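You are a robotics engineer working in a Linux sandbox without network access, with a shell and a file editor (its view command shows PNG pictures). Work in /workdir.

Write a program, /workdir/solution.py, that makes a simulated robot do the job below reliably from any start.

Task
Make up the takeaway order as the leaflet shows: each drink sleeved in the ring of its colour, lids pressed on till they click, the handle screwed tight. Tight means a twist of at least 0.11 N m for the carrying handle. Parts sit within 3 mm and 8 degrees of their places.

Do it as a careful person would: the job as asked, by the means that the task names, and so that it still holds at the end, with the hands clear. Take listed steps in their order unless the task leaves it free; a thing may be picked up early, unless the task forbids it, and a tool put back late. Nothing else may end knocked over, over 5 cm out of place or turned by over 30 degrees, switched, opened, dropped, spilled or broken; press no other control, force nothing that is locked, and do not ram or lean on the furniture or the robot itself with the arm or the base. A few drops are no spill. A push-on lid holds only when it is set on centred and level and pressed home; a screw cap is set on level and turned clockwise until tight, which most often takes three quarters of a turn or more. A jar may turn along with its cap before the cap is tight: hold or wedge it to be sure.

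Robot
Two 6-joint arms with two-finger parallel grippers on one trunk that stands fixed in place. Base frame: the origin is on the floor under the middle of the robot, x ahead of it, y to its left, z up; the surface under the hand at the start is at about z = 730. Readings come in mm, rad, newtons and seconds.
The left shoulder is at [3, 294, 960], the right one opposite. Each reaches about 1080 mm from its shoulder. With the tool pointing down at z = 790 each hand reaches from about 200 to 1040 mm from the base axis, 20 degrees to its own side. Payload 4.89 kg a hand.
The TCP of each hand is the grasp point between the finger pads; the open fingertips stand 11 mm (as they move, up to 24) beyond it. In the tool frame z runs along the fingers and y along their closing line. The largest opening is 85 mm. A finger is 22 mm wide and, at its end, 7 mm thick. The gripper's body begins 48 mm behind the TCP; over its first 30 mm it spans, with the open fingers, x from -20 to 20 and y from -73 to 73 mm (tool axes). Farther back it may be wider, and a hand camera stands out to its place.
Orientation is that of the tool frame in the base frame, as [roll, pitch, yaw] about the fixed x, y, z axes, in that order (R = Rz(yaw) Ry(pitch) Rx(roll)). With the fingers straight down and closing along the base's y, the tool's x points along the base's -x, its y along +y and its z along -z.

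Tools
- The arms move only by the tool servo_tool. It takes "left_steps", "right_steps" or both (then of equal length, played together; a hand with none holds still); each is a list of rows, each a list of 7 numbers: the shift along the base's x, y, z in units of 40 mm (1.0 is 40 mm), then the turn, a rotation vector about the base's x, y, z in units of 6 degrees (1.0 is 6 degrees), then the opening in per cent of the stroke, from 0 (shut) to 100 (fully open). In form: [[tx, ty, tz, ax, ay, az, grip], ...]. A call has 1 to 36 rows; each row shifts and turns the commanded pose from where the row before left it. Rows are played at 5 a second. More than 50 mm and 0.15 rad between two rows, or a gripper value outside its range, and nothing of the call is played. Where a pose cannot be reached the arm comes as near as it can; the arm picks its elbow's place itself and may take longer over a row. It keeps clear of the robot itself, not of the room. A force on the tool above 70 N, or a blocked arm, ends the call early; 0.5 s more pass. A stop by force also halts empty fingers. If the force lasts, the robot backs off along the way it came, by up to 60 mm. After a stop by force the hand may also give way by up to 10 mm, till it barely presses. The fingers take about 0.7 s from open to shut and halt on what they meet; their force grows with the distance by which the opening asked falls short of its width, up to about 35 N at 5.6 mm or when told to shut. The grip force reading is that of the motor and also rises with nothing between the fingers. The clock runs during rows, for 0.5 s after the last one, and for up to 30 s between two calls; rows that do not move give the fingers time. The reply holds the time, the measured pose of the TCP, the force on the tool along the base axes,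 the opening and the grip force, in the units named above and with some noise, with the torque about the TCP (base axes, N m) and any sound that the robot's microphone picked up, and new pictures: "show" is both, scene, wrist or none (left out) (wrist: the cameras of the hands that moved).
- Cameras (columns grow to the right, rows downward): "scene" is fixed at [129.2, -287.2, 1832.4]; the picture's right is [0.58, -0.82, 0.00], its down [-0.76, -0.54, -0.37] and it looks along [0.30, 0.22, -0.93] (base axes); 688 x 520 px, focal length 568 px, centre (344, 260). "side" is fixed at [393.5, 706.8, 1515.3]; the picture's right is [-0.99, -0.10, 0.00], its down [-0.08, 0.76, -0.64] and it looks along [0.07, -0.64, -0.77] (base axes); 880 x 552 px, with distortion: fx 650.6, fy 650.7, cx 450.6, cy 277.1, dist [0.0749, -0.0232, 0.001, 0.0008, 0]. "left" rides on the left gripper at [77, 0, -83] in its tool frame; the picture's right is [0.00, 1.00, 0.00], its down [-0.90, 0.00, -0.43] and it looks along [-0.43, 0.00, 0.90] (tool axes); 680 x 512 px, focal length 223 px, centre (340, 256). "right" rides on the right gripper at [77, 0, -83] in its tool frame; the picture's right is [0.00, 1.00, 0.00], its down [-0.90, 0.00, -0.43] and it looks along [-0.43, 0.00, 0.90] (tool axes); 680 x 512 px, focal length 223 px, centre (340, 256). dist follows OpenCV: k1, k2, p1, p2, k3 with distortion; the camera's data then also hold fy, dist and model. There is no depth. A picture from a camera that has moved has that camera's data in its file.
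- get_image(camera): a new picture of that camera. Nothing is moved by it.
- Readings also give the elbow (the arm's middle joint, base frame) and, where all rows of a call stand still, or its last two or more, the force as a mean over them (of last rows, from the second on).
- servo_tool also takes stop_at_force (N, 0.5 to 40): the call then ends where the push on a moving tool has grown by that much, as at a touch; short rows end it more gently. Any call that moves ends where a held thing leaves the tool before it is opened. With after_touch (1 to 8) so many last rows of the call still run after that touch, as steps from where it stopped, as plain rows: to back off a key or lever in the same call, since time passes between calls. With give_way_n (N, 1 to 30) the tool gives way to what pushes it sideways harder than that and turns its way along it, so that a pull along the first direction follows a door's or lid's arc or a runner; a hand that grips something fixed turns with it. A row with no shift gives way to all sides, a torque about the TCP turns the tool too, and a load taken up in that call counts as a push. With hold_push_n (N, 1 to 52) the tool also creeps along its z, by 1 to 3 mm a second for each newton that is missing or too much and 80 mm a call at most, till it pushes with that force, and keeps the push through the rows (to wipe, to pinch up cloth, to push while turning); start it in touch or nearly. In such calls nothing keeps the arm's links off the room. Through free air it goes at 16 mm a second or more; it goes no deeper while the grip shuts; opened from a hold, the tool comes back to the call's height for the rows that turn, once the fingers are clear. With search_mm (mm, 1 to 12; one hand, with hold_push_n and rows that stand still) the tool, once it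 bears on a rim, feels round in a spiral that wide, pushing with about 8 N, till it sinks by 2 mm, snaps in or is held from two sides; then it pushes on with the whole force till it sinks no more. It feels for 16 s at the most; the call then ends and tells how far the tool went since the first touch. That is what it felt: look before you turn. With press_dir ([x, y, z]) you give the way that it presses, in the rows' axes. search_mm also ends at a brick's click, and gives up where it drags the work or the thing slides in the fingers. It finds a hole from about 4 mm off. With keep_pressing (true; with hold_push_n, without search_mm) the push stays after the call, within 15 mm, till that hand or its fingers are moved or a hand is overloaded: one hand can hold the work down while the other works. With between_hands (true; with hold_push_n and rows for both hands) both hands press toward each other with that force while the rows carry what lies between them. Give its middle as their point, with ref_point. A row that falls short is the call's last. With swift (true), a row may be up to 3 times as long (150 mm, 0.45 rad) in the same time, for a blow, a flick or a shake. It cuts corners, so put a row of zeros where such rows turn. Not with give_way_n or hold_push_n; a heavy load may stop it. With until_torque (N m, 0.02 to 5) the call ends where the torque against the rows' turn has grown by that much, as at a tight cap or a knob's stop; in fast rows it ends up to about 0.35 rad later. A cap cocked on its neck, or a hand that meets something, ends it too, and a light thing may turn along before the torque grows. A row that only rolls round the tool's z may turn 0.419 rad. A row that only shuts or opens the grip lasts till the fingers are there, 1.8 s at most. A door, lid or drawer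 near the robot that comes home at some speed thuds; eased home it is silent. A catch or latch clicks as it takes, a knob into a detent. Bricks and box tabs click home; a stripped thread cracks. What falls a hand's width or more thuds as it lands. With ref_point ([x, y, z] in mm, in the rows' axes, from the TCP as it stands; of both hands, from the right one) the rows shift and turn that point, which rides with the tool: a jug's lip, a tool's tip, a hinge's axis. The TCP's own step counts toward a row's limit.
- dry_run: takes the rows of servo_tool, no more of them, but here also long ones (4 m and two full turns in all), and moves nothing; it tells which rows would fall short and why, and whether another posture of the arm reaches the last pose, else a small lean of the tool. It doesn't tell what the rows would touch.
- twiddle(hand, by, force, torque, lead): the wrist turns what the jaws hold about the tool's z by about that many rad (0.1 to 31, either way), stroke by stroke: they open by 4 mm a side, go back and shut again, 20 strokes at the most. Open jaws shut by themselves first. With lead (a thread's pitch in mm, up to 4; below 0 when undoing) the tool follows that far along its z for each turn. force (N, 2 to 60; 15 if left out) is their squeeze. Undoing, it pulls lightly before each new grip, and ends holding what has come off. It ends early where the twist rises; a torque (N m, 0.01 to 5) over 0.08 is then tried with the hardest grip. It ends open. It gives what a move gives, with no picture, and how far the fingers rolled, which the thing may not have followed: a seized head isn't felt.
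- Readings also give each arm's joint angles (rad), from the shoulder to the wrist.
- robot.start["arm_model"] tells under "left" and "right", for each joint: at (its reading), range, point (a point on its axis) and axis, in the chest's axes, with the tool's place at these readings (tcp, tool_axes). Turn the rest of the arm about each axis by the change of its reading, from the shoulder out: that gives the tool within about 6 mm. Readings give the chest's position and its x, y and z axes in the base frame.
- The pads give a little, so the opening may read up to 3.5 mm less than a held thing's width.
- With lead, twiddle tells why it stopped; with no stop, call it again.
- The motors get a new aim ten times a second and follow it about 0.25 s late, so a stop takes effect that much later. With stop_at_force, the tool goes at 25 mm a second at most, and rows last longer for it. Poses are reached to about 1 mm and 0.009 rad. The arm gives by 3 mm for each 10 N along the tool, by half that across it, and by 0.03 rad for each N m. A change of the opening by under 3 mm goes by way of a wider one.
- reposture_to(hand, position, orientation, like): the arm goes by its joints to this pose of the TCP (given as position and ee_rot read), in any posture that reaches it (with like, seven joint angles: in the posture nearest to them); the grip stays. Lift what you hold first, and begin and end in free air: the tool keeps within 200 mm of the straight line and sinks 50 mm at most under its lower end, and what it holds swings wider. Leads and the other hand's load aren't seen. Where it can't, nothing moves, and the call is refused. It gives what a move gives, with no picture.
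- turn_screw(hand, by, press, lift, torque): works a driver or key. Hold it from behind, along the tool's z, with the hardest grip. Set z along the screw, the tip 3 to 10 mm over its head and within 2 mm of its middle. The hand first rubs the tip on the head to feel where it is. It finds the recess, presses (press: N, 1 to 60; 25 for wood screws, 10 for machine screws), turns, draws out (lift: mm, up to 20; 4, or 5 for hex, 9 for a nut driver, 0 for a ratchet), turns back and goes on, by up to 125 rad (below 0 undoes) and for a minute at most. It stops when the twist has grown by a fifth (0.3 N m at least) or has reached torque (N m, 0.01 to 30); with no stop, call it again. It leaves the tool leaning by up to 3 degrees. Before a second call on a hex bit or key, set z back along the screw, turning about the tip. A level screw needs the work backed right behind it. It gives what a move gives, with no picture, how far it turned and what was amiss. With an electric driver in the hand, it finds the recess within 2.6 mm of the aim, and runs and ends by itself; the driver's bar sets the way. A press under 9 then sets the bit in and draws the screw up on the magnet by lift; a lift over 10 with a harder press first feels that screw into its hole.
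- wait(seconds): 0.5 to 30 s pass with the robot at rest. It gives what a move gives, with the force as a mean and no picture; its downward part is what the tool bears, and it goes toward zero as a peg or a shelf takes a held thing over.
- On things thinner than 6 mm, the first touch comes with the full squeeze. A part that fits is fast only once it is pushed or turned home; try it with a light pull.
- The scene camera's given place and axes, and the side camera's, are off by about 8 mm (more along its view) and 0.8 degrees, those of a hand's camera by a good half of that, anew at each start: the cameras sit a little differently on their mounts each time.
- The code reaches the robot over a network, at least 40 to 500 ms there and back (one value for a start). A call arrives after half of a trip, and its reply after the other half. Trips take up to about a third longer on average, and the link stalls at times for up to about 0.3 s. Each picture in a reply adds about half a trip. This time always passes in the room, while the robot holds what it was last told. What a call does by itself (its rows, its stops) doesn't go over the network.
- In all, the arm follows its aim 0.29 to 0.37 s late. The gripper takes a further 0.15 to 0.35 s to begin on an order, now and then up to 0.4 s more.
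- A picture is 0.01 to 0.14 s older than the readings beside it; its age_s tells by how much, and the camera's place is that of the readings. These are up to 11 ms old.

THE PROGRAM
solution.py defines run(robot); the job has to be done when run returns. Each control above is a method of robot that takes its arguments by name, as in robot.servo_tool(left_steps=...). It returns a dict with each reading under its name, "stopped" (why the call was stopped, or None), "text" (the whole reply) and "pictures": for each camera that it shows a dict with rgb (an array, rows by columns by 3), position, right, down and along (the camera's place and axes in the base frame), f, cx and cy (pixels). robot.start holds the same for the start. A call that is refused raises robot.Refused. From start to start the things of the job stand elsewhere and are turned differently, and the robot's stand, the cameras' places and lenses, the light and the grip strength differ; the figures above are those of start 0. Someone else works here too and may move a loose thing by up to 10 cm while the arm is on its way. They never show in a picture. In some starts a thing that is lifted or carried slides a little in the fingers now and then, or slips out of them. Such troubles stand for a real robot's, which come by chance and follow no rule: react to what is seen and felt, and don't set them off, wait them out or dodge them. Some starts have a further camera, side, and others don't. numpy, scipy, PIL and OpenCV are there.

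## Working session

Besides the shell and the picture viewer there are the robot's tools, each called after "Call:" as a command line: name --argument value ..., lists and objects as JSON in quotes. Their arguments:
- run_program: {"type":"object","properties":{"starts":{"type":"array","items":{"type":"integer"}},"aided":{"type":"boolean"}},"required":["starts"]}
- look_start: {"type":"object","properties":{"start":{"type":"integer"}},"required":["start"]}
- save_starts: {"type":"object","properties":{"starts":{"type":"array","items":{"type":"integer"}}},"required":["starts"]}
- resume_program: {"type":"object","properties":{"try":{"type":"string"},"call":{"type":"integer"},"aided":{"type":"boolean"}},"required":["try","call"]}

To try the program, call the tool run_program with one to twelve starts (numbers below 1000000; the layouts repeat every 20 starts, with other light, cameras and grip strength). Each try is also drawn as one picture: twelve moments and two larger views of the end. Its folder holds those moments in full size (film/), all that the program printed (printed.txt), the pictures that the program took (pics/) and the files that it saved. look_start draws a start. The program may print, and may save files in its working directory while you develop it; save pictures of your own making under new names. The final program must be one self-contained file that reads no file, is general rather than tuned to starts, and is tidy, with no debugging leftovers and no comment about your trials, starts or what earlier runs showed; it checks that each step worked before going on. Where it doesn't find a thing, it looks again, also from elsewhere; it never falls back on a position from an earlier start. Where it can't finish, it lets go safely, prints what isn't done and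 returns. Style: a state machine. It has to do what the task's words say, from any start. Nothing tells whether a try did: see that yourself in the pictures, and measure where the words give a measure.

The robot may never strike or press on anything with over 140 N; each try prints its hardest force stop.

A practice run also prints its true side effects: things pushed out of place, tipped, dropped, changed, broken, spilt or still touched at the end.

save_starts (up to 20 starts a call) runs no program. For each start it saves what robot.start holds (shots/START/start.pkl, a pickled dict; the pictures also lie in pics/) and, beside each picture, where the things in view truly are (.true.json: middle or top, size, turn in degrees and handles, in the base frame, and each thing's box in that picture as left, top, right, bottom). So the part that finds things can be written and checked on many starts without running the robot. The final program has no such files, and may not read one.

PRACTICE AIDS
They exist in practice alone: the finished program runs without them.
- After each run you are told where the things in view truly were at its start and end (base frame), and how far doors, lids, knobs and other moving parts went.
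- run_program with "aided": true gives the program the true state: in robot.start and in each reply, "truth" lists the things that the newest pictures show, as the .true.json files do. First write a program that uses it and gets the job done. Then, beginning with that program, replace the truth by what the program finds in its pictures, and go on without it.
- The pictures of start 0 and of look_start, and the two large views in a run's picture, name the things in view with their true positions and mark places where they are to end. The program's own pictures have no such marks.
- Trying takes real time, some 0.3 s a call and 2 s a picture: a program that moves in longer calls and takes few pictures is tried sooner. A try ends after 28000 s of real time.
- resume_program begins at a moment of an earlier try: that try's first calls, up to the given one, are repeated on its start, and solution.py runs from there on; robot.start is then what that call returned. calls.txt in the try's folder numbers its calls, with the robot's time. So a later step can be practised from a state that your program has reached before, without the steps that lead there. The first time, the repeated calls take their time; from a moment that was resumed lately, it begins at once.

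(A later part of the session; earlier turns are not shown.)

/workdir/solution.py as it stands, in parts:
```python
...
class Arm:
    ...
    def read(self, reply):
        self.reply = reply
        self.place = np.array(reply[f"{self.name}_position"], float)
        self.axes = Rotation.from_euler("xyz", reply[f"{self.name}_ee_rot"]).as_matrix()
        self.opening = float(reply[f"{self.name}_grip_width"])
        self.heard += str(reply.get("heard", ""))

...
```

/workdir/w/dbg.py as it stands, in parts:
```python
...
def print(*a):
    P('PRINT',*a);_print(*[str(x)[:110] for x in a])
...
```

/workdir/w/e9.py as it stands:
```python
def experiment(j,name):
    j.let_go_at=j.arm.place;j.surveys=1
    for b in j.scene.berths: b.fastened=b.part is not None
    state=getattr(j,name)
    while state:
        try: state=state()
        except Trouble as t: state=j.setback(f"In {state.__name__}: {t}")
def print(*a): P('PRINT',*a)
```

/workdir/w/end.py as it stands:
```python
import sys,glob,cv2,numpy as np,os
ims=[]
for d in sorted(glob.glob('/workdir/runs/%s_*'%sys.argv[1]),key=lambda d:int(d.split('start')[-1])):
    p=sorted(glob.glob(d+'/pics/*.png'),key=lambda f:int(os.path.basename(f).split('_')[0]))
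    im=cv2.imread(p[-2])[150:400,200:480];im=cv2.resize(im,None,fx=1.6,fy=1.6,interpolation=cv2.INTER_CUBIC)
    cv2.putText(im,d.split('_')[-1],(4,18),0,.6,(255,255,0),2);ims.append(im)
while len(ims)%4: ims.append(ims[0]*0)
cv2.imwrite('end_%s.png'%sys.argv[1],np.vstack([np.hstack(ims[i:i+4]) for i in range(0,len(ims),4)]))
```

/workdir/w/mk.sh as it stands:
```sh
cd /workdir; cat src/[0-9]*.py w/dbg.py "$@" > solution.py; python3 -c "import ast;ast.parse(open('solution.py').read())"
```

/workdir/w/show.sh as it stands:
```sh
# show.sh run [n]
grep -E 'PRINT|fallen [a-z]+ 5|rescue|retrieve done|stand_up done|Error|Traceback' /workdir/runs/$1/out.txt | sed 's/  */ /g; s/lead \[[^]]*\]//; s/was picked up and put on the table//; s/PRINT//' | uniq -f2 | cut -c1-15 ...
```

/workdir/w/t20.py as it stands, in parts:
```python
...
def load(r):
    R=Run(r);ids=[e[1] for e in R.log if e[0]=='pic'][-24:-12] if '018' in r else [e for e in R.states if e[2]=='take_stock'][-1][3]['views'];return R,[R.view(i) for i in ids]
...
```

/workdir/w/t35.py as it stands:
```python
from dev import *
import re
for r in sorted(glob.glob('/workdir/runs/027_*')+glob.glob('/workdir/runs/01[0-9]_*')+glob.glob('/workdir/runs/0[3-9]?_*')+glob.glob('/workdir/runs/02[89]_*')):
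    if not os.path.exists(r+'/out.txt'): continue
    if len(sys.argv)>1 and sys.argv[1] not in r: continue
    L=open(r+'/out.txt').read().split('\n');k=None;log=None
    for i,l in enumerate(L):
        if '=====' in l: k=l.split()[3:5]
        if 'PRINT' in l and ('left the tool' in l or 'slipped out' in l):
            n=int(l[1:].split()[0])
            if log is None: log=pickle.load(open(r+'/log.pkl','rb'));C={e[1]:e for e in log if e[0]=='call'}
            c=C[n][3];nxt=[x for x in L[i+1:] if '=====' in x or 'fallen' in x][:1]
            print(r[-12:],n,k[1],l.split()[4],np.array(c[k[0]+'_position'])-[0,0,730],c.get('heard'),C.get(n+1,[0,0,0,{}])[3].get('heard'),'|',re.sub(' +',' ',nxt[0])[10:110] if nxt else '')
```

View /workdir/w/a.png

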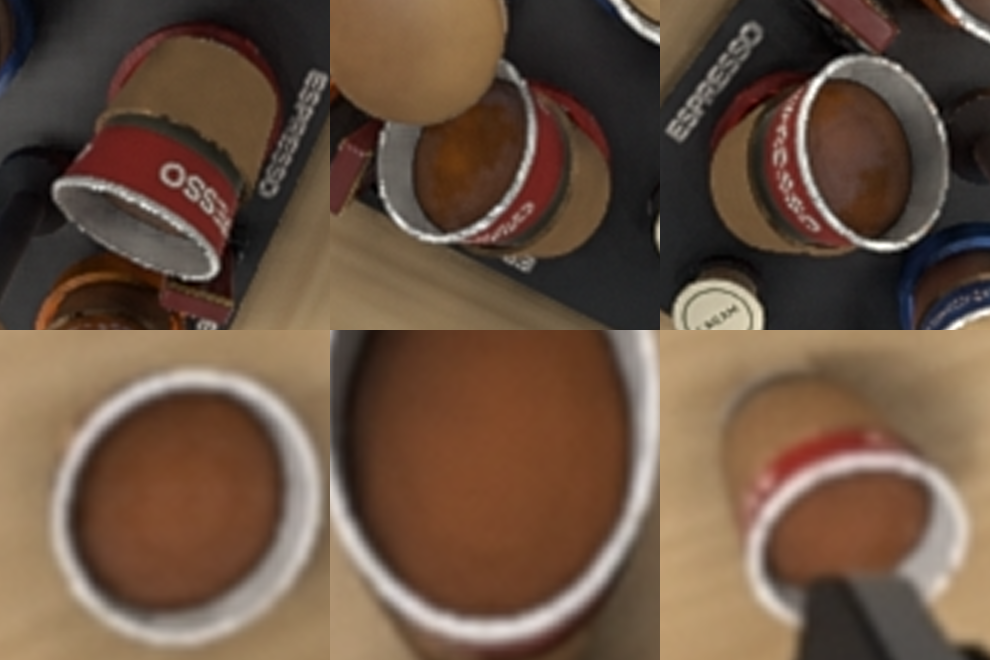

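```bash
cd /workdir/w; python t35.py | grep -v '^029' | cut -c1-175
```

```text
/012_start70 433 cup/red carry: [ 729.2 -256.4  228.2] thud None | ===== right cup/red [ 754.9 -310.7 730. ] yaw 0.0 tilt 0.0 sup 0.65 -> cup at the red ring None
/012_start71 274 sleeve carry: [ 673.4 -382.8  197.2] thud None | ===== right sleeve [ 641.2 -433.6 730. ] yaw 0.0 tilt 0.0 sup 0.82 -> sleeve at the orange ring None
/012_start71 375 cup/blue carry: [644.6 504.7  98.2] None None | ===== left cup/blue [648.2 501.5 730. ] yaw 0.0 tilt 0.0 sup 0.81 -> cup at the blue ring None
/012_start71 578 lid carry: [514.1 366.2 189.5] thud None |  ===== left lid [508.6 375. 730. ] yaw 0.0 tilt 0.0 sup 0.84 -> lid at the red ring None
/012_start71 611 lid carry: [507.4 375.3 102.3] thud None |  ===== left lid [510.8 383.6 730. ] yaw 0.0 tilt 0.0 sup 0.78 -> lid at the red ring None
/012_start78 381 cup/blue carry: [771.3 246.1 225.4] thud None | ===== left cup/blue [850.8 349.7 730. ] yaw 0.0 tilt 0.0 sup 0.95 -> cup at the blue ring None
/019_start86 234 sleeve carry: [ 791.  -267.1  197.8] thud None | ===== right sleeve [ 844.8 -276.8 730. ] yaw 0.0 tilt 0.0 sup 0.77 -> sleeve at the orange ring None
/019_start93 410 lid take: [ 553.7 -306.8   57. ] None None | ===== right lid [ 553.8 -306.1 730. ] yaw 0.0 tilt 0.0 sup 0.91 -> lid at the orange ring None
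/019_start94 321 cup/green carry: [ 601.3 -137.3  227. ] None None | ===== right cup/green [ 593.7 -115.2 730. ] yaw 0.0 tilt 0.0 sup 0.86 -> cup at the green ring None
/019_start96 68 biscuit carry: [635.8  -6.6 202.9] thud None | 
027_start125 392 lid carry: [ 558.9 -247.3  185.3] thud None | ===== right lid [ 535.3 -322.7 730. ] yaw 0.0 tilt 0.0 sup 0.86 -> lid at the orange ring None
027_start140 49 biscuit align: [536.7 -53.8  89.8] thud None | allen biscuit 4 lead [562. -42. 756.] mid [566. -41. 757.3] tilt 116 bottom 10.0 sup 0.82
027_start140 143 biscuit stand_up: [403.9 103.  194.6] thud None | fallen biscuit 4 lead [438. 138. 732.] mid [441.4 145.7 734. ] tilt 90 bottom 0.0 sup 0.82
027_start140 256 biscuit align: [675.2 -61.1  88.1] None None | fallen biscuit 4 lead [650. -62. 768.] mid [645.1 -59.9 760.1] tilt 114 bottom 8.0 sup 0.85
027_start140 656 cup/red carry: [ 601.4 -493.6  226. ] thud None |  ===== right cup/red [ 583. -544.5 730. ] yaw 0.0 tilt 0.0 sup 0.87 -> cup at the red ring None
027_start141 475 lid carry: [639.2 280.7 186.3] thud None | fallen lid 4 lead [682. 326. 744.] mid [687. 323.4 738. ] tilt 180 bottom 0.0 sup 0.77
027_start143 69 biscuit align: [625.   28.7  86.5] None None | ==== left pot [569. 241.6 730. ] yaw 0.0 tilt 0.0 sup 0.94 -> cream pot in well 4 None
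027_start143 303 cup/blue carry: [515.4 339.  227. ] thud None | ===== left cup/blue [519.1 364.5 730. ] yaw 0.0 tilt 0.0 sup 0.89 -> cup at the blue ring None
027_start143 331 cup/blue carry: [511.5 112.5 226.4] thud None | ===== left cup/blue [508.3 246.4 730. ] yaw 0.0 tilt 0.0 sup 0.90 -> cup at the blue ring None
027_start145 230 sleeve take: [ 555.5 -150.9   68.6] None None | ===== right sleeve [ 555.7 -152.6 730. ] yaw 0.0 tilt 0.0 sup 0.75 -> sleeve at the green ring None
027_start147 352 cup/green take: [ 735.4 -513.3   97.1] None None | ===== right cup/green [ 734.2 -515.8 730. ] yaw 0.0 tilt 0.0 sup 0.71 -> cup at the green ring None
027_start150 66 biscuit align: [741.8  22.2  87.3] None None | ==== left pot [551.2 431.1 730. ] yaw 0.0 tilt 0.0 sup 0.97 -> cream pot in well 3 None
028_start153 86 pot carry: [ 626.1 -143.1  184.3] thud None | fallen pot 4 lead [ 754. -182. 744.] mid [ 752. -183. 742.1] tilt 180 bottom 0.0 sup 0.87
```

```bash
cd /workdir/w; python mkres.py res.py 029_start177:665; sh mk.sh w/res.py w/e9.py; sed -n 663,668p ../runs/029_start177/calls.txt
```

```text
029_start177:665 665 retrieve
663 1530.2 s servo_tool
664 1534.6 s servo_tool
665 1535.5 s servo_tool
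666 1539.4 s dry_run
667 1547.6 s servo_tool
668 1548.6 s servo_tool
```

Call:
resume_program --try "029_start177" --call 665

```text
start 177: the program ran to its end; ended at 2172 s after 299 calls; force stops 0; side effects: none; picture: runs/031_start177/film.png
truly, at the start (base frame, mm): cup carrier middle [695.0, -20.0, 742.0], turned -90.0 degrees; cup sleeve middle [854.0, 429.0, 747.0], turned -59.0 degrees; espresso cup middle [715.0, -279.0, 763.0], turned -84.0 degrees; cream pot middle [519.0, 401.0, 742.0], turned -135.0 degrees; cup sleeve middle [681.0, -368.0, 747.0], turned -88.0 degrees; decaf cup middle [643.0, 471.0, 763.0], turned -45.0 degrees; cream pot middle [816.0, -248.0, 742.0], turned 52.0 degrees; cup sleeve middle [713.0, 243.0, 747.0], turned 108.0 degrees; macchiato cup middle [814.0, 306.0, 763.0], turned 171.0 degrees; cream pot middle [613.0, 344.0, 742.0], turned -153.0 degrees; cup sleeve middle [500.0, -494.0, 747.0], turned -10.0 degrees; mocha cup middle [448.0, -264.0, 763.0], turned -65.0 degrees; cream pot middle [543.0, -232.0, 742.0], turned -4.0 degrees; wrapped biscuit middle [513.0, 54.0, 761.0], turned -80.0 degrees; wrapped biscuit middle [527.0, -25.0, 761.0], turned -80.0 degrees; sip lid middle [615.0, 225.0, 738.0], turned -82.0 degrees
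truly, at the end (base frame, mm): cup carrier middle [694.0, -19.0, 742.0], turned -90.0 degrees; cup sleeve middle [741.0, 32.0, 762.0], turned -179.0 degrees; espresso cup middle [741.0, 32.0, 770.0], turned 2.0 degrees; cream pot middle [662.0, 103.0, 749.0], turned -106.0 degrees; cup sleeve middle [742.0, -71.0, 762.0], turned 158.0 degrees; decaf cup middle [742.0, -71.0, 770.0], turned -149.0 degrees; cream pot middle [725.0, -141.0, 749.0], turned -32.0 degrees; cup sleeve middle [645.0, 32.0, 762.0], turned 18.0 degrees; macchiato cup middle [646.0, 33.0, 770.0], turned -105.0 degrees; cream pot middle [726.0, 103.0, 749.0], turned 106.0 degrees; cup sleeve middle [647.0, -72.0, 762.0], turned 106.0 degrees; mocha cup middle [647.0, -71.0, 770.0], turned -159.0 degrees; cream pot middle [661.0, -142.0, 749.0], turned -51.0 degrees; wrapped biscuit middle [764.0, -20.0, 763.0], turned 90.0 degrees; wrapped biscuit middle [623.0, -20.0, 763.0], turned -90.0 degrees; sip lid middle [741.0, 32.0, 807.0], turned -65.0 degrees
```

```bash
cd /workdir; sh w/show.sh 031_start177; cat src/[0-9]*.py > solution.py; python - <<'E'
import ast,re,collections
s=open('solution.py').read()
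t=ast.parse(s)
print(max(len(l) for l in s.splitlines()), len(s.splitlines()))
names=collections.Counter(re.findall(r'[A-Za-z_][A-Za-z_0-9]*',s))
defs={n.name for n in ast.walk(t) if isinstance(n,(ast.FunctionDef,ast.ClassDef))}|{n.id for n in ast.walk(t) if isinstance(n,ast.Name) and isinstance(n.ctx,ast.Store)}
print([d for d in defs if names[d]<2], re.findall(r'open\(|pickle|imwrite|truth|\.save',s))
E
```

```text
[1 0] rescue right [734.3 -79.9 779.9] yaw -132 pitch -50 room 5.4 arm room 22 rest tilt 0
[8 1562] retrieve done [734.4 -79.2 809.5] yaw -132 pitch -50 w 57.0 38.4 foot 53.6
[16 1586]  A fallen sleeve .
[16 1586] stand_up done [ 816.3 -240.4 811. ] yaw 3 pitch -8 w 70.9 0.1 
[112 1789]  In carry: the part has slipped out
[299 2172]  The order is made up.
120 1831
[] []
```

Call:
run_program --starts '[192,193,194,195,196,197,198,199,200,201,202,203]'

```text
start 192: the program ran to its end; ended at 1172 s after 485 calls; force stops 0; side effects: none; picture: runs/032_start192/film.png
truly, at the start (base frame, mm): cup carrier middle [746.0, 126.0, 742.0], turned 97.0 degrees; cup sleeve middle [523.0, 158.0, 747.0], turned 121.0 degrees; espresso cup middle [750.0, -441.0, 763.0], turned -155.0 degrees; cream pot middle [581.0, 445.0, 742.0], turned 87.0 degrees; cup sleeve middle [810.0, -87.0, 747.0], turned -83.0 degrees; decaf cup middle [715.0, 382.0, 763.0], turned 76.0 degrees; cream pot middle [511.0, -403.0, 742.0], turned 72.0 degrees; cup sleeve middle [545.0, 553.0, 747.0], turned -73.0 degrees; macchiato cup middle [864.0, 419.0, 763.0], turned 49.0 degrees; cream pot middle [514.0, 400.0, 742.0], turned 0.0 degrees; cup sleeve middle [759.0, -345.0, 747.0], turned -107.0 degrees; mocha cup middle [625.0, -120.0, 763.0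], turned -28.0 degrees; cream pot middle [539.0, -295.0, 742.0], turned -83.0 degrees; wrapped biscuit middle [530.0, 70.0, 761.0], turned -90.0 degrees; wrapped biscuit middle [530.0, -10.0, 761.0], turned -90.0 degrees; sip lid middle [603.0, 363.0, 738.0], turned -88.0 degrees
truly, at the end (base frame, mm): cup carrier middle [746.0, 124.0, 742.0], turned 97.0 degrees; cup sleeve middle [801.0, 79.0, 762.0], turned 85.0 degrees; espresso cup middle [705.0, 67.0, 770.0], turned 131.0 degrees; cream pot middle [764.0, 250.0, 749.0], turned -45.0 degrees; cup sleeve middle [692.0, 170.0, 762.0], turned -134.0 degrees; decaf cup middle [692.0, 170.0, 770.0], turned -131.0 degrees; cream pot middle [792.0, 8.0, 749.0], turned 138.0 degrees; cup sleeve middle [788.0, 181.0, 762.0], turned 175.0 degrees; macchiato cup middle [801.0, 79.0, 770.0], turned -41.0 degrees; cream pot middle [701.0, 243.0, 749.0], turned 71.0 degrees; cup sleeve middle [705.0, 67.0, 762.0], turned -75.0 degrees; mocha cup middle [788.0, 182.0, 770.0], turned 98.0 degrees; cream pot middle [728.0, -1.0, 749.0], turned 70.0 degrees; wrapped biscuit middle [677.0, 117.0, 763.0], turned -83.0 degrees; wrapped biscuit middle [816.0, 132.0, 763.0], turned -84.0 degrees; sip lid middle [788.0, 182.0, 807.0], turned -79.0 degrees
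In carry: the part has slipped out
The order is made up.

start 193: the program ran to its end; ended at 1037 s after 500 calls; force stops 0; side effects: none; picture: runs/032_start193/film.png
truly, at the start (base frame, mm): cup carrier middle [595.0, -20.0, 742.0], turned -90.0 degrees; cup sleeve middle [625.0, 435.0, 747.0], turned 60.0 degrees; espresso cup middle [676.0, -305.0, 763.0], turned 7.0 degrees; cream pot middle [525.0, 266.0, 742.0], turned -95.0 degrees; cup sleeve middle [862.0, -234.0, 747.0], turned -157.0 degrees; decaf cup middle [731.0, 258.0, 763.0], turned -29.0 degrees; cream pot middle [715.0, -223.0, 742.0], turned -136.0 degrees; cup sleeve middle [621.0, 277.0, 747.0], turned -95.0 degrees; macchiato cup middle [460.0, 467.0, 763.0], turned -37.0 degrees; cream pot middle [407.0, 158.0, 742.0], turned 19.0 degrees; cup sleeve middle [421.0, -370.0, 747.0], turned -69.0 degrees; mocha cup middle [444.0, -241.0, 763.0], turned 142.0 degrees; cream pot middle [625.0, -477.0, 742.0], turned 36.0 degrees; wrapped biscuit middle [395.0, 75.0, 761.0], turned -70.0 degrees; wrapped biscuit middle [421.0, 0.0, 761.0], turned -70.0 degrees; sip lid middle [587.0, 187.0, 738.0], turned 171.0 degrees
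truly, at the end (base frame, mm): cup carrier middle [595.0, -20.0, 742.0], turned -91.0 degrees; cup sleeve middle [548.0, 32.0, 762.0], turned -45.0 degrees; espresso cup middle [644.0, 32.0, 770.0], turned 96.0 degrees; cream pot middle [628.0, 101.0, 749.0], turned -125.0 degrees; cup sleeve middle [643.0, -73.0, 762.0], turned -103.0 degrees; decaf cup middle [642.0, -73.0, 770.0], turned -112.0 degrees; cream pot middle [627.0, -143.0, 749.0], turned -118.0 degrees; cup sleeve middle [644.0, 31.0, 762.0], turned 148.0 degrees; macchiato cup middle [548.0, 32.0, 770.0], turned -154.0 degrees; cream pot middle [565.0, 102.0, 749.0], turned -66.0 degrees; cup sleeve middle [547.0, -71.0, 762.0], turned -103.0 degrees; mocha cup middle [546.0, -71.0, 770.0], turned 43.0 degrees; cream pot middle [562.0, -142.0, 749.0], turned 10.0 degrees; wrapped biscuit middle [665.0, -20.0, 763.0], turned -91.0 degrees; wrapped biscuit middle [526.0, -19.0, 763.0], turned -91.0 degrees; sip lid middle [644.0, 32.0, 807.0], turned -106.0 degrees
In carry: the part has slipped out
The order is made up.

start 194: the program ran to its end; ended at 964 s after 438 calls; force stops 0; side effects: none; picture: runs/032_start194/film.png
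truly, at the start (base frame, mm): cup carrier middle [585.0, 78.0, 742.0], turned -91.0 degrees; cup sleeve middle [688.0, 527.0, 747.0], turned -66.0 degrees; espresso cup middle [765.0, -163.0, 763.0], turned -74.0 degrees; cream pot middle [626.0, 284.0, 742.0], turned 147.0 degrees; cup sleeve middle [521.0, -239.0, 747.0], turned 98.0 degrees; decaf cup middle [569.0, 427.0, 763.0], turned -177.0 degrees; cream pot middle [436.0, -369.0, 742.0], turned 83.0 degrees; cup sleeve middle [354.0, 310.0, 747.0], turned 43.0 degrees; macchiato cup middle [747.0, 353.0, 763.0], turned 11.0 degrees; cream pot middle [496.0, 598.0, 742.0], turned -97.0 degrees; cup sleeve middle [689.0, -403.0, 747.0], turned 55.0 degrees; mocha cup middle [603.0, -141.0, 763.0], turned -85.0 degrees; cream pot middle [729.0, -17.0, 742.0], turned 95.0 degrees; wrapped biscuit middle [426.0, 67.0, 761.0], turned -99.0 degrees; wrapped biscuit middle [414.0, -12.0, 761.0], turned -99.0 degrees; sip lid middle [537.0, 318.0, 738.0], turned -82.0 degrees
truly, at the end (base frame, mm): cup carrier middle [586.0, 78.0, 742.0], turned -90.0 degrees; cup sleeve middle [635.0, 131.0, 762.0], turned -177.0 degrees; espresso cup middle [635.0, 131.0, 770.0], turned 1.0 degrees; cream pot middle [618.0, 200.0, 749.0], turned 69.0 degrees; cup sleeve middle [537.0, 27.0, 762.0], turned 115.0 degrees; decaf cup middle [633.0, 26.0, 770.0], turned 78.0 degrees; cream pot middle [553.0, -43.0, 749.0], turned 51.0 degrees; cup sleeve middle [539.0, 131.0, 762.0], turned 126.0 degrees; macchiato cup middle [539.0, 131.0, 770.0], turned 98.0 degrees; cream pot middle [555.0, 200.0, 749.0], turned -95.0 degrees; cup sleeve middle [633.0, 25.0, 762.0], turned -27.0 degrees; mocha cup middle [538.0, 27.0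, 770.0], turned 156.0 degrees; cream pot middle [617.0, -44.0, 749.0], turned 156.0 degrees; wrapped biscuit middle [517.0, 78.0, 763.0], turned -91.0 degrees; wrapped biscuit middle [656.0, 78.0, 763.0], turned -91.0 degrees; sip lid middle [635.0, 131.0, 807.0], turned -47.0 degrees
The order is made up.

start 195: the program ran to its end; ended at 993 s after 457 calls; force stops 0; side effects: none; picture: runs/032_start195/film.png
truly, at the start (base frame, mm): cup carrier middle [629.0, 20.0, 742.0], turned -93.0 degrees; cup sleeve middle [574.0, 374.0, 747.0], turned 59.0 degrees; espresso cup middle [414.0, -356.0, 763.0], turned -170.0 degrees; cream pot middle [451.0, 311.0, 742.0], turned 101.0 degrees; cup sleeve middle [662.0, -194.0, 747.0], turned 9.0 degrees; decaf cup middle [564.0, 274.0, 763.0], turned -20.0 degrees; cream pot middle [637.0, -303.0, 742.0], turned -66.0 degrees; cup sleeve middle [459.0, 528.0, 747.0], turned -22.0 degrees; macchiato cup middle [670.0, 253.0, 763.0], turned 56.0 degrees; cream pot middle [393.0, 229.0, 742.0], turned 173.0 degrees; cup sleeve middle [519.0, -240.0, 747.0], turned -129.0 degrees; mocha cup middle [425.0, -187.0, 763.0], turned -172.0 degrees; cream pot middle [825.0, -171.0, 742.0], turned 96.0 degrees; wrapped biscuit middle [433.0, 136.0, 761.0], turned -81.0 degrees; wrapped biscuit middle [446.0, 57.0, 761.0], turned -81.0 degrees; sip lid middle [585.0, 475.0, 738.0], turned 81.0 degrees
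truly, at the end (base frame, mm): cup carrier middle [627.0, 20.0, 742.0], turned -93.0 degrees; cup sleeve middle [678.0, 70.0, 762.0], turned -85.0 degrees; espresso cup middle [678.0, 70.0, 770.0], turned -75.0 degrees; cream pot middle [666.0, 141.0, 749.0], turned 17.0 degrees; cup sleeve middle [672.0, -35.0, 762.0], turned 33.0 degrees; decaf cup middle [671.0, -35.0, 770.0], turned -110.0 degrees; cream pot middle [588.0, -100.0, 749.0], turned -149.0 degrees; cup sleeve middle [582.0, 75.0, 762.0], turned -151.0 degrees; macchiato cup middle [582.0, 75.0, 770.0], turned 149.0 degrees; cream pot middle [602.0, 144.0, 749.0], turned -117.0 degrees; cup sleeve middle [576.0, -29.0, 762.0], turned -38.0 degrees; mocha cup middle [576.0, -30.0, 770.0], turned 79.0 degrees; cream pot middle [653.0, -104.0, 749.0], turned -116.0 degrees; wrapped biscuit middle [697.0, 16.0, 763.0], turned -93.0 degrees; wrapped biscuit middle [557.0, 24.0, 763.0], turned -93.0 degrees; sip lid middle [678.0, 70.0, 807.0], turned 66.0 degrees
The order is made up.

start 196: the program ran to its end; ended at 1133 s after 532 calls; force stops 0; side effects: none; picture: runs/032_start196/film.png
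truly, at the start (base frame, mm): cup carrier middle [566.0, -4.0, 742.0], turned -91.0 degrees; cup sleeve middle [480.0, 204.0, 747.0], turned 82.0 degrees; espresso cup middle [629.0, -334.0, 763.0], turned 120.0 degrees; cream pot middle [587.0, 391.0, 742.0], turned 133.0 degrees; cup sleeve middle [760.0, -383.0, 747.0], turned -138.0 degrees; decaf cup middle [640.0, 254.0, 763.0], turned 13.0 degrees; cream pot middle [374.0, -502.0, 742.0], turned -160.0 degrees; cup sleeve middle [393.0, 213.0, 747.0], turned -94.0 degrees; macchiato cup middle [767.0, 234.0, 763.0], turned -104.0 degrees; cream pot middle [350.0, 293.0, 742.0], turned 111.0 degrees; cup sleeve middle [537.0, -510.0, 747.0], turned -4.0 degrees; mocha cup middle [458.0, -391.0, 763.0], turned -176.0 degrees; cream pot middle [309.0, -218.0, 742.0], turned -89.0 degrees; wrapped biscuit middle [361.0, 90.0, 761.0], turned -92.0 degrees; wrapped biscuit middle [357.0, 10.0, 761.0], turned -92.0 degrees; sip lid middle [447.0, 498.0, 738.0], turned 5.0 degrees
truly, at the end (base frame, mm): cup carrier middle [566.0, -2.0, 742.0], turned -91.0 degrees; cup sleeve middle [616.0, 49.0, 762.0], turned 1.0 degrees; espresso cup middle [616.0, 49.0, 770.0], turned -147.0 degrees; cream pot middle [600.0, 119.0, 749.0], turned 71.0 degrees; cup sleeve middle [613.0, -55.0, 762.0], turned 33.0 degrees; decaf cup middle [614.0, -55.0, 770.0], turned -70.0 degrees; cream pot middle [596.0, -125.0, 749.0], turned -77.0 degrees; cup sleeve middle [518.0, 50.0, 762.0], turned -172.0 degrees; macchiato cup middle [518.0, 50.0, 770.0], turned 162.0 degrees; cream pot middle [535.0, 121.0, 749.0], turned -28.0 degrees; cup sleeve middle [518.0, -54.0, 762.0], turned 115.0 degrees; mocha cup middle [518.0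, -54.0, 770.0], turned 104.0 degrees; cream pot middle [532.0, -123.0, 749.0], turned -1.0 degrees; wrapped biscuit middle [637.0, -3.0, 763.0], turned -91.0 degrees; wrapped biscuit middle [497.0, -1.0, 763.0], turned -90.0 degrees; sip lid middle [616.0, 49.0, 807.0], turned -18.0 degrees
In take: the fingers missed the pot
In carry: the part has slipped out
The order is made up.

start 197: the program ran to its end; ended at 934 s after 471 calls; force stops 0; side effects: none; picture: runs/032_start197/film.png
truly, at the start (base frame, mm): cup carrier middle [695.0, -20.0, 742.0], turned -90.0 degrees; cup sleeve middle [853.0, 429.0, 747.0], turned -59.0 degrees; espresso cup middle [715.0, -279.0, 763.0], turned -84.0 degrees; cream pot middle [519.0, 402.0, 742.0], turned -135.0 degrees; cup sleeve middle [681.0, -368.0, 747.0], turned -88.0 degrees; decaf cup middle [643.0, 471.0, 763.0], turned -45.0 degrees; cream pot middle [816.0, -248.0, 742.0], turned 52.0 degrees; cup sleeve middle [713.0, 244.0, 747.0], turned 108.0 degrees; macchiato cup middle [814.0, 307.0, 763.0], turned 171.0 degrees; cream pot middle [613.0, 345.0, 742.0], turned -153.0 degrees; cup sleeve middle [501.0, -494.0, 747.0], turned -10.0 degrees; mocha cup middle [448.0, -264.0, 763.0], turned -65.0 degrees; cream pot middle [543.0, -232.0, 742.0], turned -4.0 degrees; wrapped biscuit middle [513.0, 54.0, 761.0], turned -80.0 degrees; wrapped biscuit middle [527.0, -25.0, 761.0], turned -80.0 degrees; sip lid middle [615.0, 225.0, 738.0], turned -82.0 degrees
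truly, at the end (base frame, mm): cup carrier middle [694.0, -20.0, 742.0], turned -90.0 degrees; cup sleeve middle [742.0, 32.0, 762.0], turned -179.0 degrees; espresso cup middle [742.0, 32.0, 770.0], turned -1.0 degrees; cream pot middle [663.0, 102.0, 749.0], turned -107.0 degrees; cup sleeve middle [742.0, -72.0, 762.0], turned -53.0 degrees; decaf cup middle [741.0, -73.0, 770.0], turned -150.0 degrees; cream pot middle [725.0, -141.0, 749.0], turned 125.0 degrees; cup sleeve middle [647.0, 32.0, 762.0], turned 19.0 degrees; macchiato cup middle [647.0, 32.0, 770.0], turned -99.0 degrees; cream pot middle [727.0, 103.0, 749.0], turned 106.0 degrees; cup sleeve middle [646.0, -72.0, 762.0], turned 107.0 degrees; mocha cup middle [645.0, -72.0, 770.0], turned -159.0 degrees; cream pot middle [662.0, -142.0, 749.0], turned -52.0 degrees; wrapped biscuit middle [764.0, -21.0, 763.0], turned -90.0 degrees; wrapped biscuit middle [624.0, -20.0, 763.0], turned -90.0 degrees; sip lid middle [742.0, 32.0, 807.0], turned -65.0 degrees
The order is made up.

start 198: the program ran to its end; ended at 1104 s after 489 calls; force stops 0; side effects: none; picture: runs/032_start198/film.png
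truly, at the start (base frame, mm): cup carrier middle [743.0, 78.0, 742.0], turned -92.0 degrees; cup sleeve middle [752.0, 570.0, 747.0], turned -134.0 degrees; espresso cup middle [942.0, -200.0, 763.0], turned -46.0 degrees; cream pot middle [713.0, 279.0, 742.0], turned 65.0 degrees; cup sleeve middle [576.0, -430.0, 747.0], turned -13.0 degrees; decaf cup middle [848.0, 291.0, 763.0], turned -150.0 degrees; cream pot middle [752.0, -131.0, 742.0], turned 78.0 degrees; cup sleeve middle [744.0, 459.0, 747.0], turned -180.0 degrees; macchiato cup middle [943.0, 451.0, 763.0], turned 71.0 degrees; cream pot middle [626.0, 366.0, 742.0], turned 95.0 degrees; cup sleeve middle [845.0, -167.0, 747.0], turned -71.0 degrees; mocha cup middle [650.0, -133.0, 763.0], turned 61.0 degrees; cream pot middle [986.0, -316.0, 742.0], turned 148.0 degrees; wrapped biscuit middle [578.0, 188.0, 761.0], turned -94.0 degrees; wrapped biscuit middle [572.0, 109.0, 761.0], turned -94.0 degrees; sip lid middle [543.0, 372.0, 738.0], turned 58.0 degrees
truly, at the end (base frame, mm): cup carrier middle [743.0, 78.0, 742.0], turned -92.0 degrees; cup sleeve middle [793.0, 128.0, 762.0], turned 111.0 degrees; espresso cup middle [793.0, 127.0, 770.0], turned 60.0 degrees; cream pot middle [780.0, 199.0, 749.0], turned -11.0 degrees; cup sleeve middle [693.0, 28.0, 762.0], turned 94.0 degrees; decaf cup middle [788.0, 25.0, 770.0], turned 117.0 degrees; cream pot middle [706.0, -44.0, 749.0], turned 166.0 degrees; cup sleeve middle [696.0, 131.0, 762.0], turned 41.0 degrees; macchiato cup middle [696.0, 131.0, 770.0], turned 151.0 degrees; cream pot middle [715.0, 200.0, 749.0], turned 134.0 degrees; cup sleeve middle [789.0, 24.0, 762.0], turned 7.0 degrees; mocha cup middle [693.0,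 28.0, 770.0], turned -48.0 degrees; cream pot middle [770.0, -45.0, 749.0], turned -141.0 degrees; wrapped biscuit middle [812.0, 76.0, 763.0], turned -92.0 degrees; wrapped biscuit middle [673.0, 80.0, 763.0], turned -92.0 degrees; sip lid middle [696.0, 131.0, 807.0], turned 34.0 degrees
The order is made up.

start 199: the program ran to its end; ended at 1237 s after 516 calls; force stops 0; side effects: none; picture: runs/032_start199/film.png
truly, at the start (base frame, mm): cup carrier middle [645.0, -20.0, 742.0], turned -90.0 degrees; cup sleeve middle [633.0, 357.0, 747.0], turned -137.0 degrees; espresso cup middle [798.0, -364.0, 763.0], turned 76.0 degrees; cream pot middle [516.0, 460.0, 742.0], turned -117.0 degrees; cup sleeve middle [660.0, -294.0, 747.0], turned 93.0 degrees; decaf cup middle [819.0, 352.0, 763.0], turned -76.0 degrees; cream pot middle [670.0, -518.0, 742.0], turned -124.0 degrees; cup sleeve middle [745.0, 479.0, 747.0], turned -153.0 degrees; macchiato cup middle [746.0, 204.0, 763.0], turned 96.0 degrees; cream pot middle [610.0, 214.0, 742.0], turned 28.0 degrees; cup sleeve middle [568.0, -282.0, 747.0], turned -170.0 degrees; mocha cup middle [749.0, -256.0, 763.0], turned -13.0 degrees; cream pot middle [454.0, -308.0, 742.0], turned -53.0 degrees; wrapped biscuit middle [451.0, 59.0, 761.0], turned -64.0 degrees; wrapped biscuit middle [486.0, -13.0, 761.0], turned -64.0 degrees; sip lid middle [492.0, 369.0, 738.0], turned -21.0 degrees
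truly, at the end (base frame, mm): cup carrier middle [645.0, -19.0, 742.0], turned -90.0 degrees; cup sleeve middle [597.0, 34.0, 762.0], turned 121.0 degrees; espresso cup middle [693.0, 33.0, 770.0], turned 168.0 degrees; cream pot middle [613.0, 103.0, 749.0], turned -121.0 degrees; cup sleeve middle [694.0, -71.0, 762.0], turned -129.0 degrees; decaf cup middle [694.0, -70.0, 770.0], turned -168.0 degrees; cream pot middle [678.0, -140.0, 749.0], turned -57.0 degrees; cup sleeve middle [693.0, 33.0, 762.0], turned 89.0 degrees; macchiato cup middle [597.0, 34.0, 770.0], turned -155.0 degrees; cream pot middle [677.0, 103.0, 749.0], turned -41.0 degrees; cup sleeve middle [598.0, -71.0, 762.0], turned -80.0 degrees; mocha cup middle [598.0, -70.0, 770.0], turned -90.0 degrees; cream pot middle [614.0, -140.0, 749.0], turned -125.0 degrees; wrapped biscuit middle [715.0, -19.0, 763.0], turned -90.0 degrees; wrapped biscuit middle [575.0, -19.0, 763.0], turned -90.0 degrees; sip lid middle [693.0, 33.0, 807.0], turned -19.0 degrees
In carry: the part has slipped out
In carry: the part has slipped out
In carry: the part has slipped out
The order is made up.

start 200: the program ran to its end; ended at 1172 s after 521 calls; force stops 0; side effects: none; picture: runs/032_start200/film.png
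truly, at the start (base frame, mm): cup carrier middle [606.0, -57.0, 742.0], turned -93.0 degrees; cup sleeve middle [764.0, 326.0, 747.0], turned 90.0 degrees; espresso cup middle [598.0, -525.0, 763.0], turned 108.0 degrees; cream pot middle [620.0, 363.0, 742.0], turned 157.0 degrees; cup sleeve middle [388.0, -316.0, 747.0], turned -133.0 degrees; decaf cup middle [686.0, 146.0, 763.0], turned -83.0 degrees; cream pot middle [462.0, -425.0, 742.0], turned -41.0 degrees; cup sleeve middle [486.0, 198.0, 747.0], turned -146.0 degrees; macchiato cup middle [398.0, 267.0, 763.0], turned 96.0 degrees; cream pot middle [402.0, 31.0, 742.0], turned -18.0 degrees; cup sleeve middle [567.0, -381.0, 747.0], turned 162.0 degrees; mocha cup middle [647.0, -270.0, 763.0], turned -147.0 degrees; cream pot middle [421.0, -216.0, 742.0], turned 158.0 degrees; wrapped biscuit middle [425.0, -62.0, 761.0], turned -96.0 degrees; wrapped biscuit middle [417.0, -141.0, 761.0], turned -96.0 degrees; sip lid middle [464.0, 357.0, 738.0], turned -153.0 degrees
truly, at the end (base frame, mm): cup carrier middle [608.0, -57.0, 742.0], turned -93.0 degrees; cup sleeve middle [659.0, -8.0, 762.0], turned -3.0 degrees; espresso cup middle [658.0, -8.0, 770.0], turned -142.0 degrees; cream pot middle [647.0, 64.0, 749.0], turned 170.0 degrees; cup sleeve middle [557.0, -106.0, 762.0], turned -39.0 degrees; decaf cup middle [653.0, -111.0, 770.0], turned -173.0 degrees; cream pot middle [633.0, -181.0, 749.0], turned -47.0 degrees; cup sleeve middle [563.0, -2.0, 762.0], turned 133.0 degrees; macchiato cup middle [562.0, -2.0, 770.0], turned -174.0 degrees; cream pot middle [583.0, 67.0, 749.0], turned -92.0 degrees; cup sleeve middle [653.0, -111.0, 762.0], turned -111.0 degrees; mocha cup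 middle [556.0, -107.0, 770.0], turned 155.0 degrees; cream pot middle [570.0, -177.0, 749.0], turned -143.0 degrees; wrapped biscuit middle [539.0, -53.0, 763.0], turned -93.0 degrees; wrapped biscuit middle [678.0, -62.0, 763.0], turned -93.0 degrees; sip lid middle [562.0, -2.0, 807.0], turned 169.0 degrees
In take: the part has slipped out
In carry: the part has slipped out
The order is made up.

start 201: the program ran to its end; ended at 970 s after 448 calls; force stops 0; side effects: none; picture: runs/032_start201/film.png
truly, at the start (base frame, mm): cup carrier middle [660.0, 25.0, 742.0], turned -91.0 degrees; cup sleeve middle [823.0, 504.0, 747.0], turned 78.0 degrees; espresso cup middle [625.0, -318.0, 763.0], turned 134.0 degrees; cream pot middle [649.0, 254.0, 742.0], turned -163.0 degrees; cup sleeve middle [554.0, -197.0, 747.0], turned 42.0 degrees; decaf cup middle [763.0, 288.0, 763.0], turned 11.0 degrees; cream pot middle [747.0, -173.0, 742.0], turned -18.0 degrees; cup sleeve middle [636.0, 398.0, 747.0], turned -29.0 degrees; macchiato cup middle [562.0, 237.0, 763.0], turned -148.0 degrees; cream pot middle [555.0, 382.0, 742.0], turned 105.0 degrees; cup sleeve middle [794.0, -282.0, 747.0], turned -102.0 degrees; mocha cup middle [457.0, -113.0, 763.0], turned -134.0 degrees; cream pot middle [444.0, -244.0, 742.0], turned -57.0 degrees; wrapped biscuit middle [505.0, 117.0, 761.0], turned -118.0 degrees; wrapped biscuit middle [468.0, 46.0, 761.0], turned -118.0 degrees; sip lid middle [461.0, 278.0, 738.0], turned 68.0 degrees
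truly, at the end (base frame, mm): cup carrier middle [661.0, 23.0, 742.0], turned -91.0 degrees; cup sleeve middle [709.0, 74.0, 762.0], turned 154.0 degrees; espresso cup middle [709.0, 74.0, 770.0], turned -141.0 degrees; cream pot middle [695.0, 145.0, 749.0], turned 113.0 degrees; cup sleeve middle [612.0, -27.0, 762.0], turned 131.0 degrees; decaf cup middle [708.0, -30.0, 770.0], turned -74.0 degrees; cream pot middle [691.0, -99.0, 749.0], turned 54.0 degrees; cup sleeve middle [613.0, 76.0, 762.0], turned -130.0 degrees; macchiato cup middle [613.0, 76.0, 770.0], turned -52.0 degrees; cream pot middle [631.0, 146.0, 749.0], turned 135.0 degrees; cup sleeve middle [708.0, -30.0, 762.0], turned -17.0 degrees; mocha cup middle [613.0, -28.0, 770.0], turned -67.0 degrees; cream pot middle [626.0, -98.0, 749.0], turned -130.0 degrees; wrapped biscuit middle [731.0, 23.0, 763.0], turned -91.0 degrees; wrapped biscuit middle [592.0, 24.0, 763.0], turned -91.0 degrees; sip lid middle [613.0, 76.0, 807.0], turned 49.0 degrees
The order is made up.

start 202: the program ran to its end; ended at 1163 s after 527 calls; force stops 0; side effects: none; picture: runs/032_start202/film.png
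truly, at the start (base frame, mm): cup carrier middle [744.0, 69.0, 742.0], turned -88.0 degrees; cup sleeve middle [614.0, 570.0, 747.0], turned -108.0 degrees; espresso cup middle [836.0, -236.0, 763.0], turned 86.0 degrees; cream pot middle [809.0, 550.0, 742.0], turned 162.0 degrees; cup sleeve middle [631.0, -264.0, 747.0], turned 71.0 degrees; decaf cup middle [734.0, 309.0, 763.0], turned -88.0 degrees; cream pot middle [536.0, -35.0, 742.0], turned -18.0 degrees; cup sleeve middle [557.0, 229.0, 747.0], turned -31.0 degrees; macchiato cup middle [870.0, 380.0, 763.0], turned 60.0 degrees; cream pot middle [1014.0, 460.0, 742.0], turned -118.0 degrees; cup sleeve middle [715.0, -243.0, 747.0], turned -96.0 degrees; mocha cup middle [799.0, -148.0, 763.0], turned -91.0 degrees; cream pot middle [537.0, -107.0, 742.0], turned 167.0 degrees; wrapped biscuit middle [546.0, 128.0, 761.0], turned -96.0 degrees; wrapped biscuit middle [538.0, 49.0, 761.0], turned -96.0 degrees; sip lid middle [528.0, 355.0, 738.0], turned -58.0 degrees
truly, at the end (base frame, mm): cup carrier middle [744.0, 66.0, 742.0], turned -88.0 degrees; cup sleeve middle [790.0, 121.0, 762.0], turned 136.0 degrees; espresso cup middle [790.0, 121.0, 770.0], turned -144.0 degrees; cream pot middle [708.0, 186.0, 749.0], turned -142.0 degrees; cup sleeve middle [698.0, 13.0, 762.0], turned 163.0 degrees; decaf cup middle [795.0, 16.0, 770.0], turned -175.0 degrees; cream pot middle [717.0, -57.0, 749.0], turned 4.0 degrees; cup sleeve middle [694.0, 117.0, 762.0], turned -115.0 degrees; macchiato cup middle [694.0, 117.0, 770.0], turned 148.0 degrees; cream pot middle [770.0, 190.0, 749.0], turned -157.0 degrees; cup sleeve middle [794.0, 16.0, 762.0], turned -9.0 degrees; mocha cup middle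 [698.0, 13.0, 770.0], turned -142.0 degrees; cream pot middle [781.0, -53.0, 749.0], turned -151.0 degrees; wrapped biscuit middle [815.0, 70.0, 763.0], turned -88.0 degrees; wrapped biscuit middle [674.0, 63.0, 763.0], turned -88.0 degrees; sip lid middle [694.0, 117.0, 807.0], turned -81.0 degrees
In take: the fingers missed the pot
The order is made up.

start 203: the program ran to its end; ended at 1009 s after 448 calls; force stops 0; side effects: none; picture: runs/032_start203/film.png
truly, at the start (base frame, mm): cup carrier middle [556.0, 33.0, 742.0], turned -93.0 degrees; cup sleeve middle [449.0, 253.0, 747.0], turned 143.0 degrees; espresso cup middle [643.0, -326.0, 763.0], turned -89.0 degrees; cream pot middle [345.0, 305.0, 742.0], turned -171.0 degrees; cup sleeve middle [732.0, -331.0, 747.0], turned -53.0 degrees; decaf cup middle [611.0, 326.0, 763.0], turned -14.0 degrees; cream pot middle [580.0, -437.0, 742.0], turned -159.0 degrees; cup sleeve middle [367.0, 466.0, 747.0], turned -25.0 degrees; macchiato cup middle [516.0, 381.0, 763.0], turned 102.0 degrees; cream pot middle [570.0, 241.0, 742.0], turned 108.0 degrees; cup sleeve middle [484.0, -320.0, 747.0], turned 82.0 degrees; mocha cup middle [621.0, -202.0, 763.0], turned -71.0 degrees; cream pot middle [456.0, -398.0, 742.0], turned -70.0 degrees; wrapped biscuit middle [377.0, 50.0, 761.0], turned -106.0 degrees; wrapped biscuit middle [354.0, -27.0, 761.0], turned -106.0 degrees; sip lid middle [764.0, 368.0, 738.0], turned 167.0 degrees
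truly, at the end (base frame, mm): cup carrier middle [556.0, 34.0, 742.0], turned -93.0 degrees; cup sleeve middle [511.0, 87.0, 762.0], turned 50.0 degrees; espresso cup middle [606.0, 83.0, 770.0], turned -3.0 degrees; cream pot middle [530.0, 158.0, 749.0], turned -135.0 degrees; cup sleeve middle [601.0, -20.0, 762.0], turned -154.0 degrees; decaf cup middle [601.0, -20.0, 770.0], turned -90.0 degrees; cream pot middle [583.0, -90.0, 749.0], turned -133.0 degrees; cup sleeve middle [606.0, 83.0, 762.0], turned -148.0 degrees; macchiato cup middle [511.0, 88.0, 770.0], turned -4.0 degrees; cream pot middle [593.0, 154.0, 749.0], turned -16.0 degrees; cup sleeve middle [506.0, -15.0, 762.0], turned -4.0 degrees; mocha cup middle [506.0, -15.0, 770.0], turned -140.0 degrees; cream pot middle [519.0, -87.0, 749.0], turned -41.0 degrees; wrapped biscuit middle [485.0, 37.0, 763.0], turned -93.0 degrees; wrapped biscuit middle [626.0, 30.0, 763.0], turned -93.0 degrees; sip lid middle [606.0, 83.0, 807.0], turned 166.0 degrees
The order is made up.
```

```bash
cd /workdir; cp solution.py w/solution_032.py; cd w; python end.py 032; mv ../end_030.png . ; cd ..; python - <<'E'
import glob,json,os,numpy as np,cv2
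np.set_printoptions(suppress=True,precision=0)
CA=np.array([[0.0, 1.0, 0.0], [-0.9033, 0.0, -0.429], [-0.429, 0.0, 0.9033]]).T
for r in ('030_start190','032_start196','032_start202'):
    fs=sorted(glob.glob(f'runs/{r}/pics/*.json'),key=lambda f:int(os.path.basename(f).split('_')[0]))
    out=[]
    for f in fs[22:64]:
        j=json.load(open(f));n=os.path.basename(f)
        p=np.array(j['position']);A=np.array([j['right'],j['down'],j['along']]).T
        R=A@CA.T;tcp=p-R@[77,0,-84]
        out.append('.' if tcp[2]>1000 else ' %s%s'%(n[:5],tcp.astype(int)))
    print(r,''.join(out))
E
```

```text
030_start190  056_l[516  20 899] 058_l[521  19 835] 064_l[600  18 930] 067_l[601  19 818] 078_l[600  19 834] 080_l[528 -61 902] 083_l[526 -59 835] 090_l[741  22 929] 092_l[741  21 820] 102_l[738  22 835] 104_l[549 430 829] 112_l[630 143 913] 114_l[634 143 796] 121_l[634 143 819] 125_r[ 510 -189  831] 132_r[ 638 -100  913] 134_r[ 641 -103  795] 142_r[ 638 -100  817] 145_r[ 624 -319  829]............ 176_r[ 602 -410  829] 182_r[700 -99 912] 185_r[702 -99 797] 197_r[701 -98 823] 202_l[949 278 830] 209_l[916 314 916] 216_l[920 314 828] 224_l[696 145 916] 226_l[698 143 797] 234_l[696 145 819] 238_r[ 879 -283  907]
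032_start196  052_r[361   9 901] 054_r[353  11 835] 063_r[496  -1 930] 066_r[496  -1 817] 078_r[494  -3 834] 081_r[362  92 900] 083_r[361  92 837] 095_r[636  -1 928] 097_r[637  -4 818] 109_r[636  -4 834] 111_r[ 311 -217  829] 118_r[ 533 -122  915] 121_r[ 532 -124  795] 132_r[ 533 -121  818] 134_r[ 372 -504  830] 141_r[ 598 -121  914] 144_r[ 596 -127  795] 154_r[ 596 -124  821] 158_l[351 292 833]............ 191_l[414 312 834] 199_l[535 118 914] 201_l[535 117 795] 210_l[536 119 817] 213_l[585 391 834] 219_l[599 120 914] 221_l[598 119 793] 229_l[600 116 824] 233_r[ 447 -234  905] 240_r[565  -4 948] 242_r[565   0 900]
032_start202  054_l[536  44 900] 056_l[539  48 833] 064_l[673  64 930] 066_l[676  67 820] 076_l[673  64 836] 079_l[545 128 901] 081_l[548 125 835] 087_l[813  70 931] 090_l[814  69 816] 097_l[814  71 835] 099_l[810 549 832] 106_l[705 190 914] 109_l[709 188 798] 118_l[706 188 820] 123_r[535 -37 831] 130_r[719 -56 916] 132_r[717 -54 796] 138_r[715 -56 818] 141_r[ 540 -106  831]............ 174_r[ 557 -175  824] 180_r[782 -50 916] 182_r[779 -53 795] 192_r[783 -50 818] 197_l[1010  459  830] 205_l[933 464 914] 213_l[935 464 828] 219_l[772 191 914] 221_l[773 190 794] 230_l[770 193 819] 234_r[ 857 -346  907]
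```

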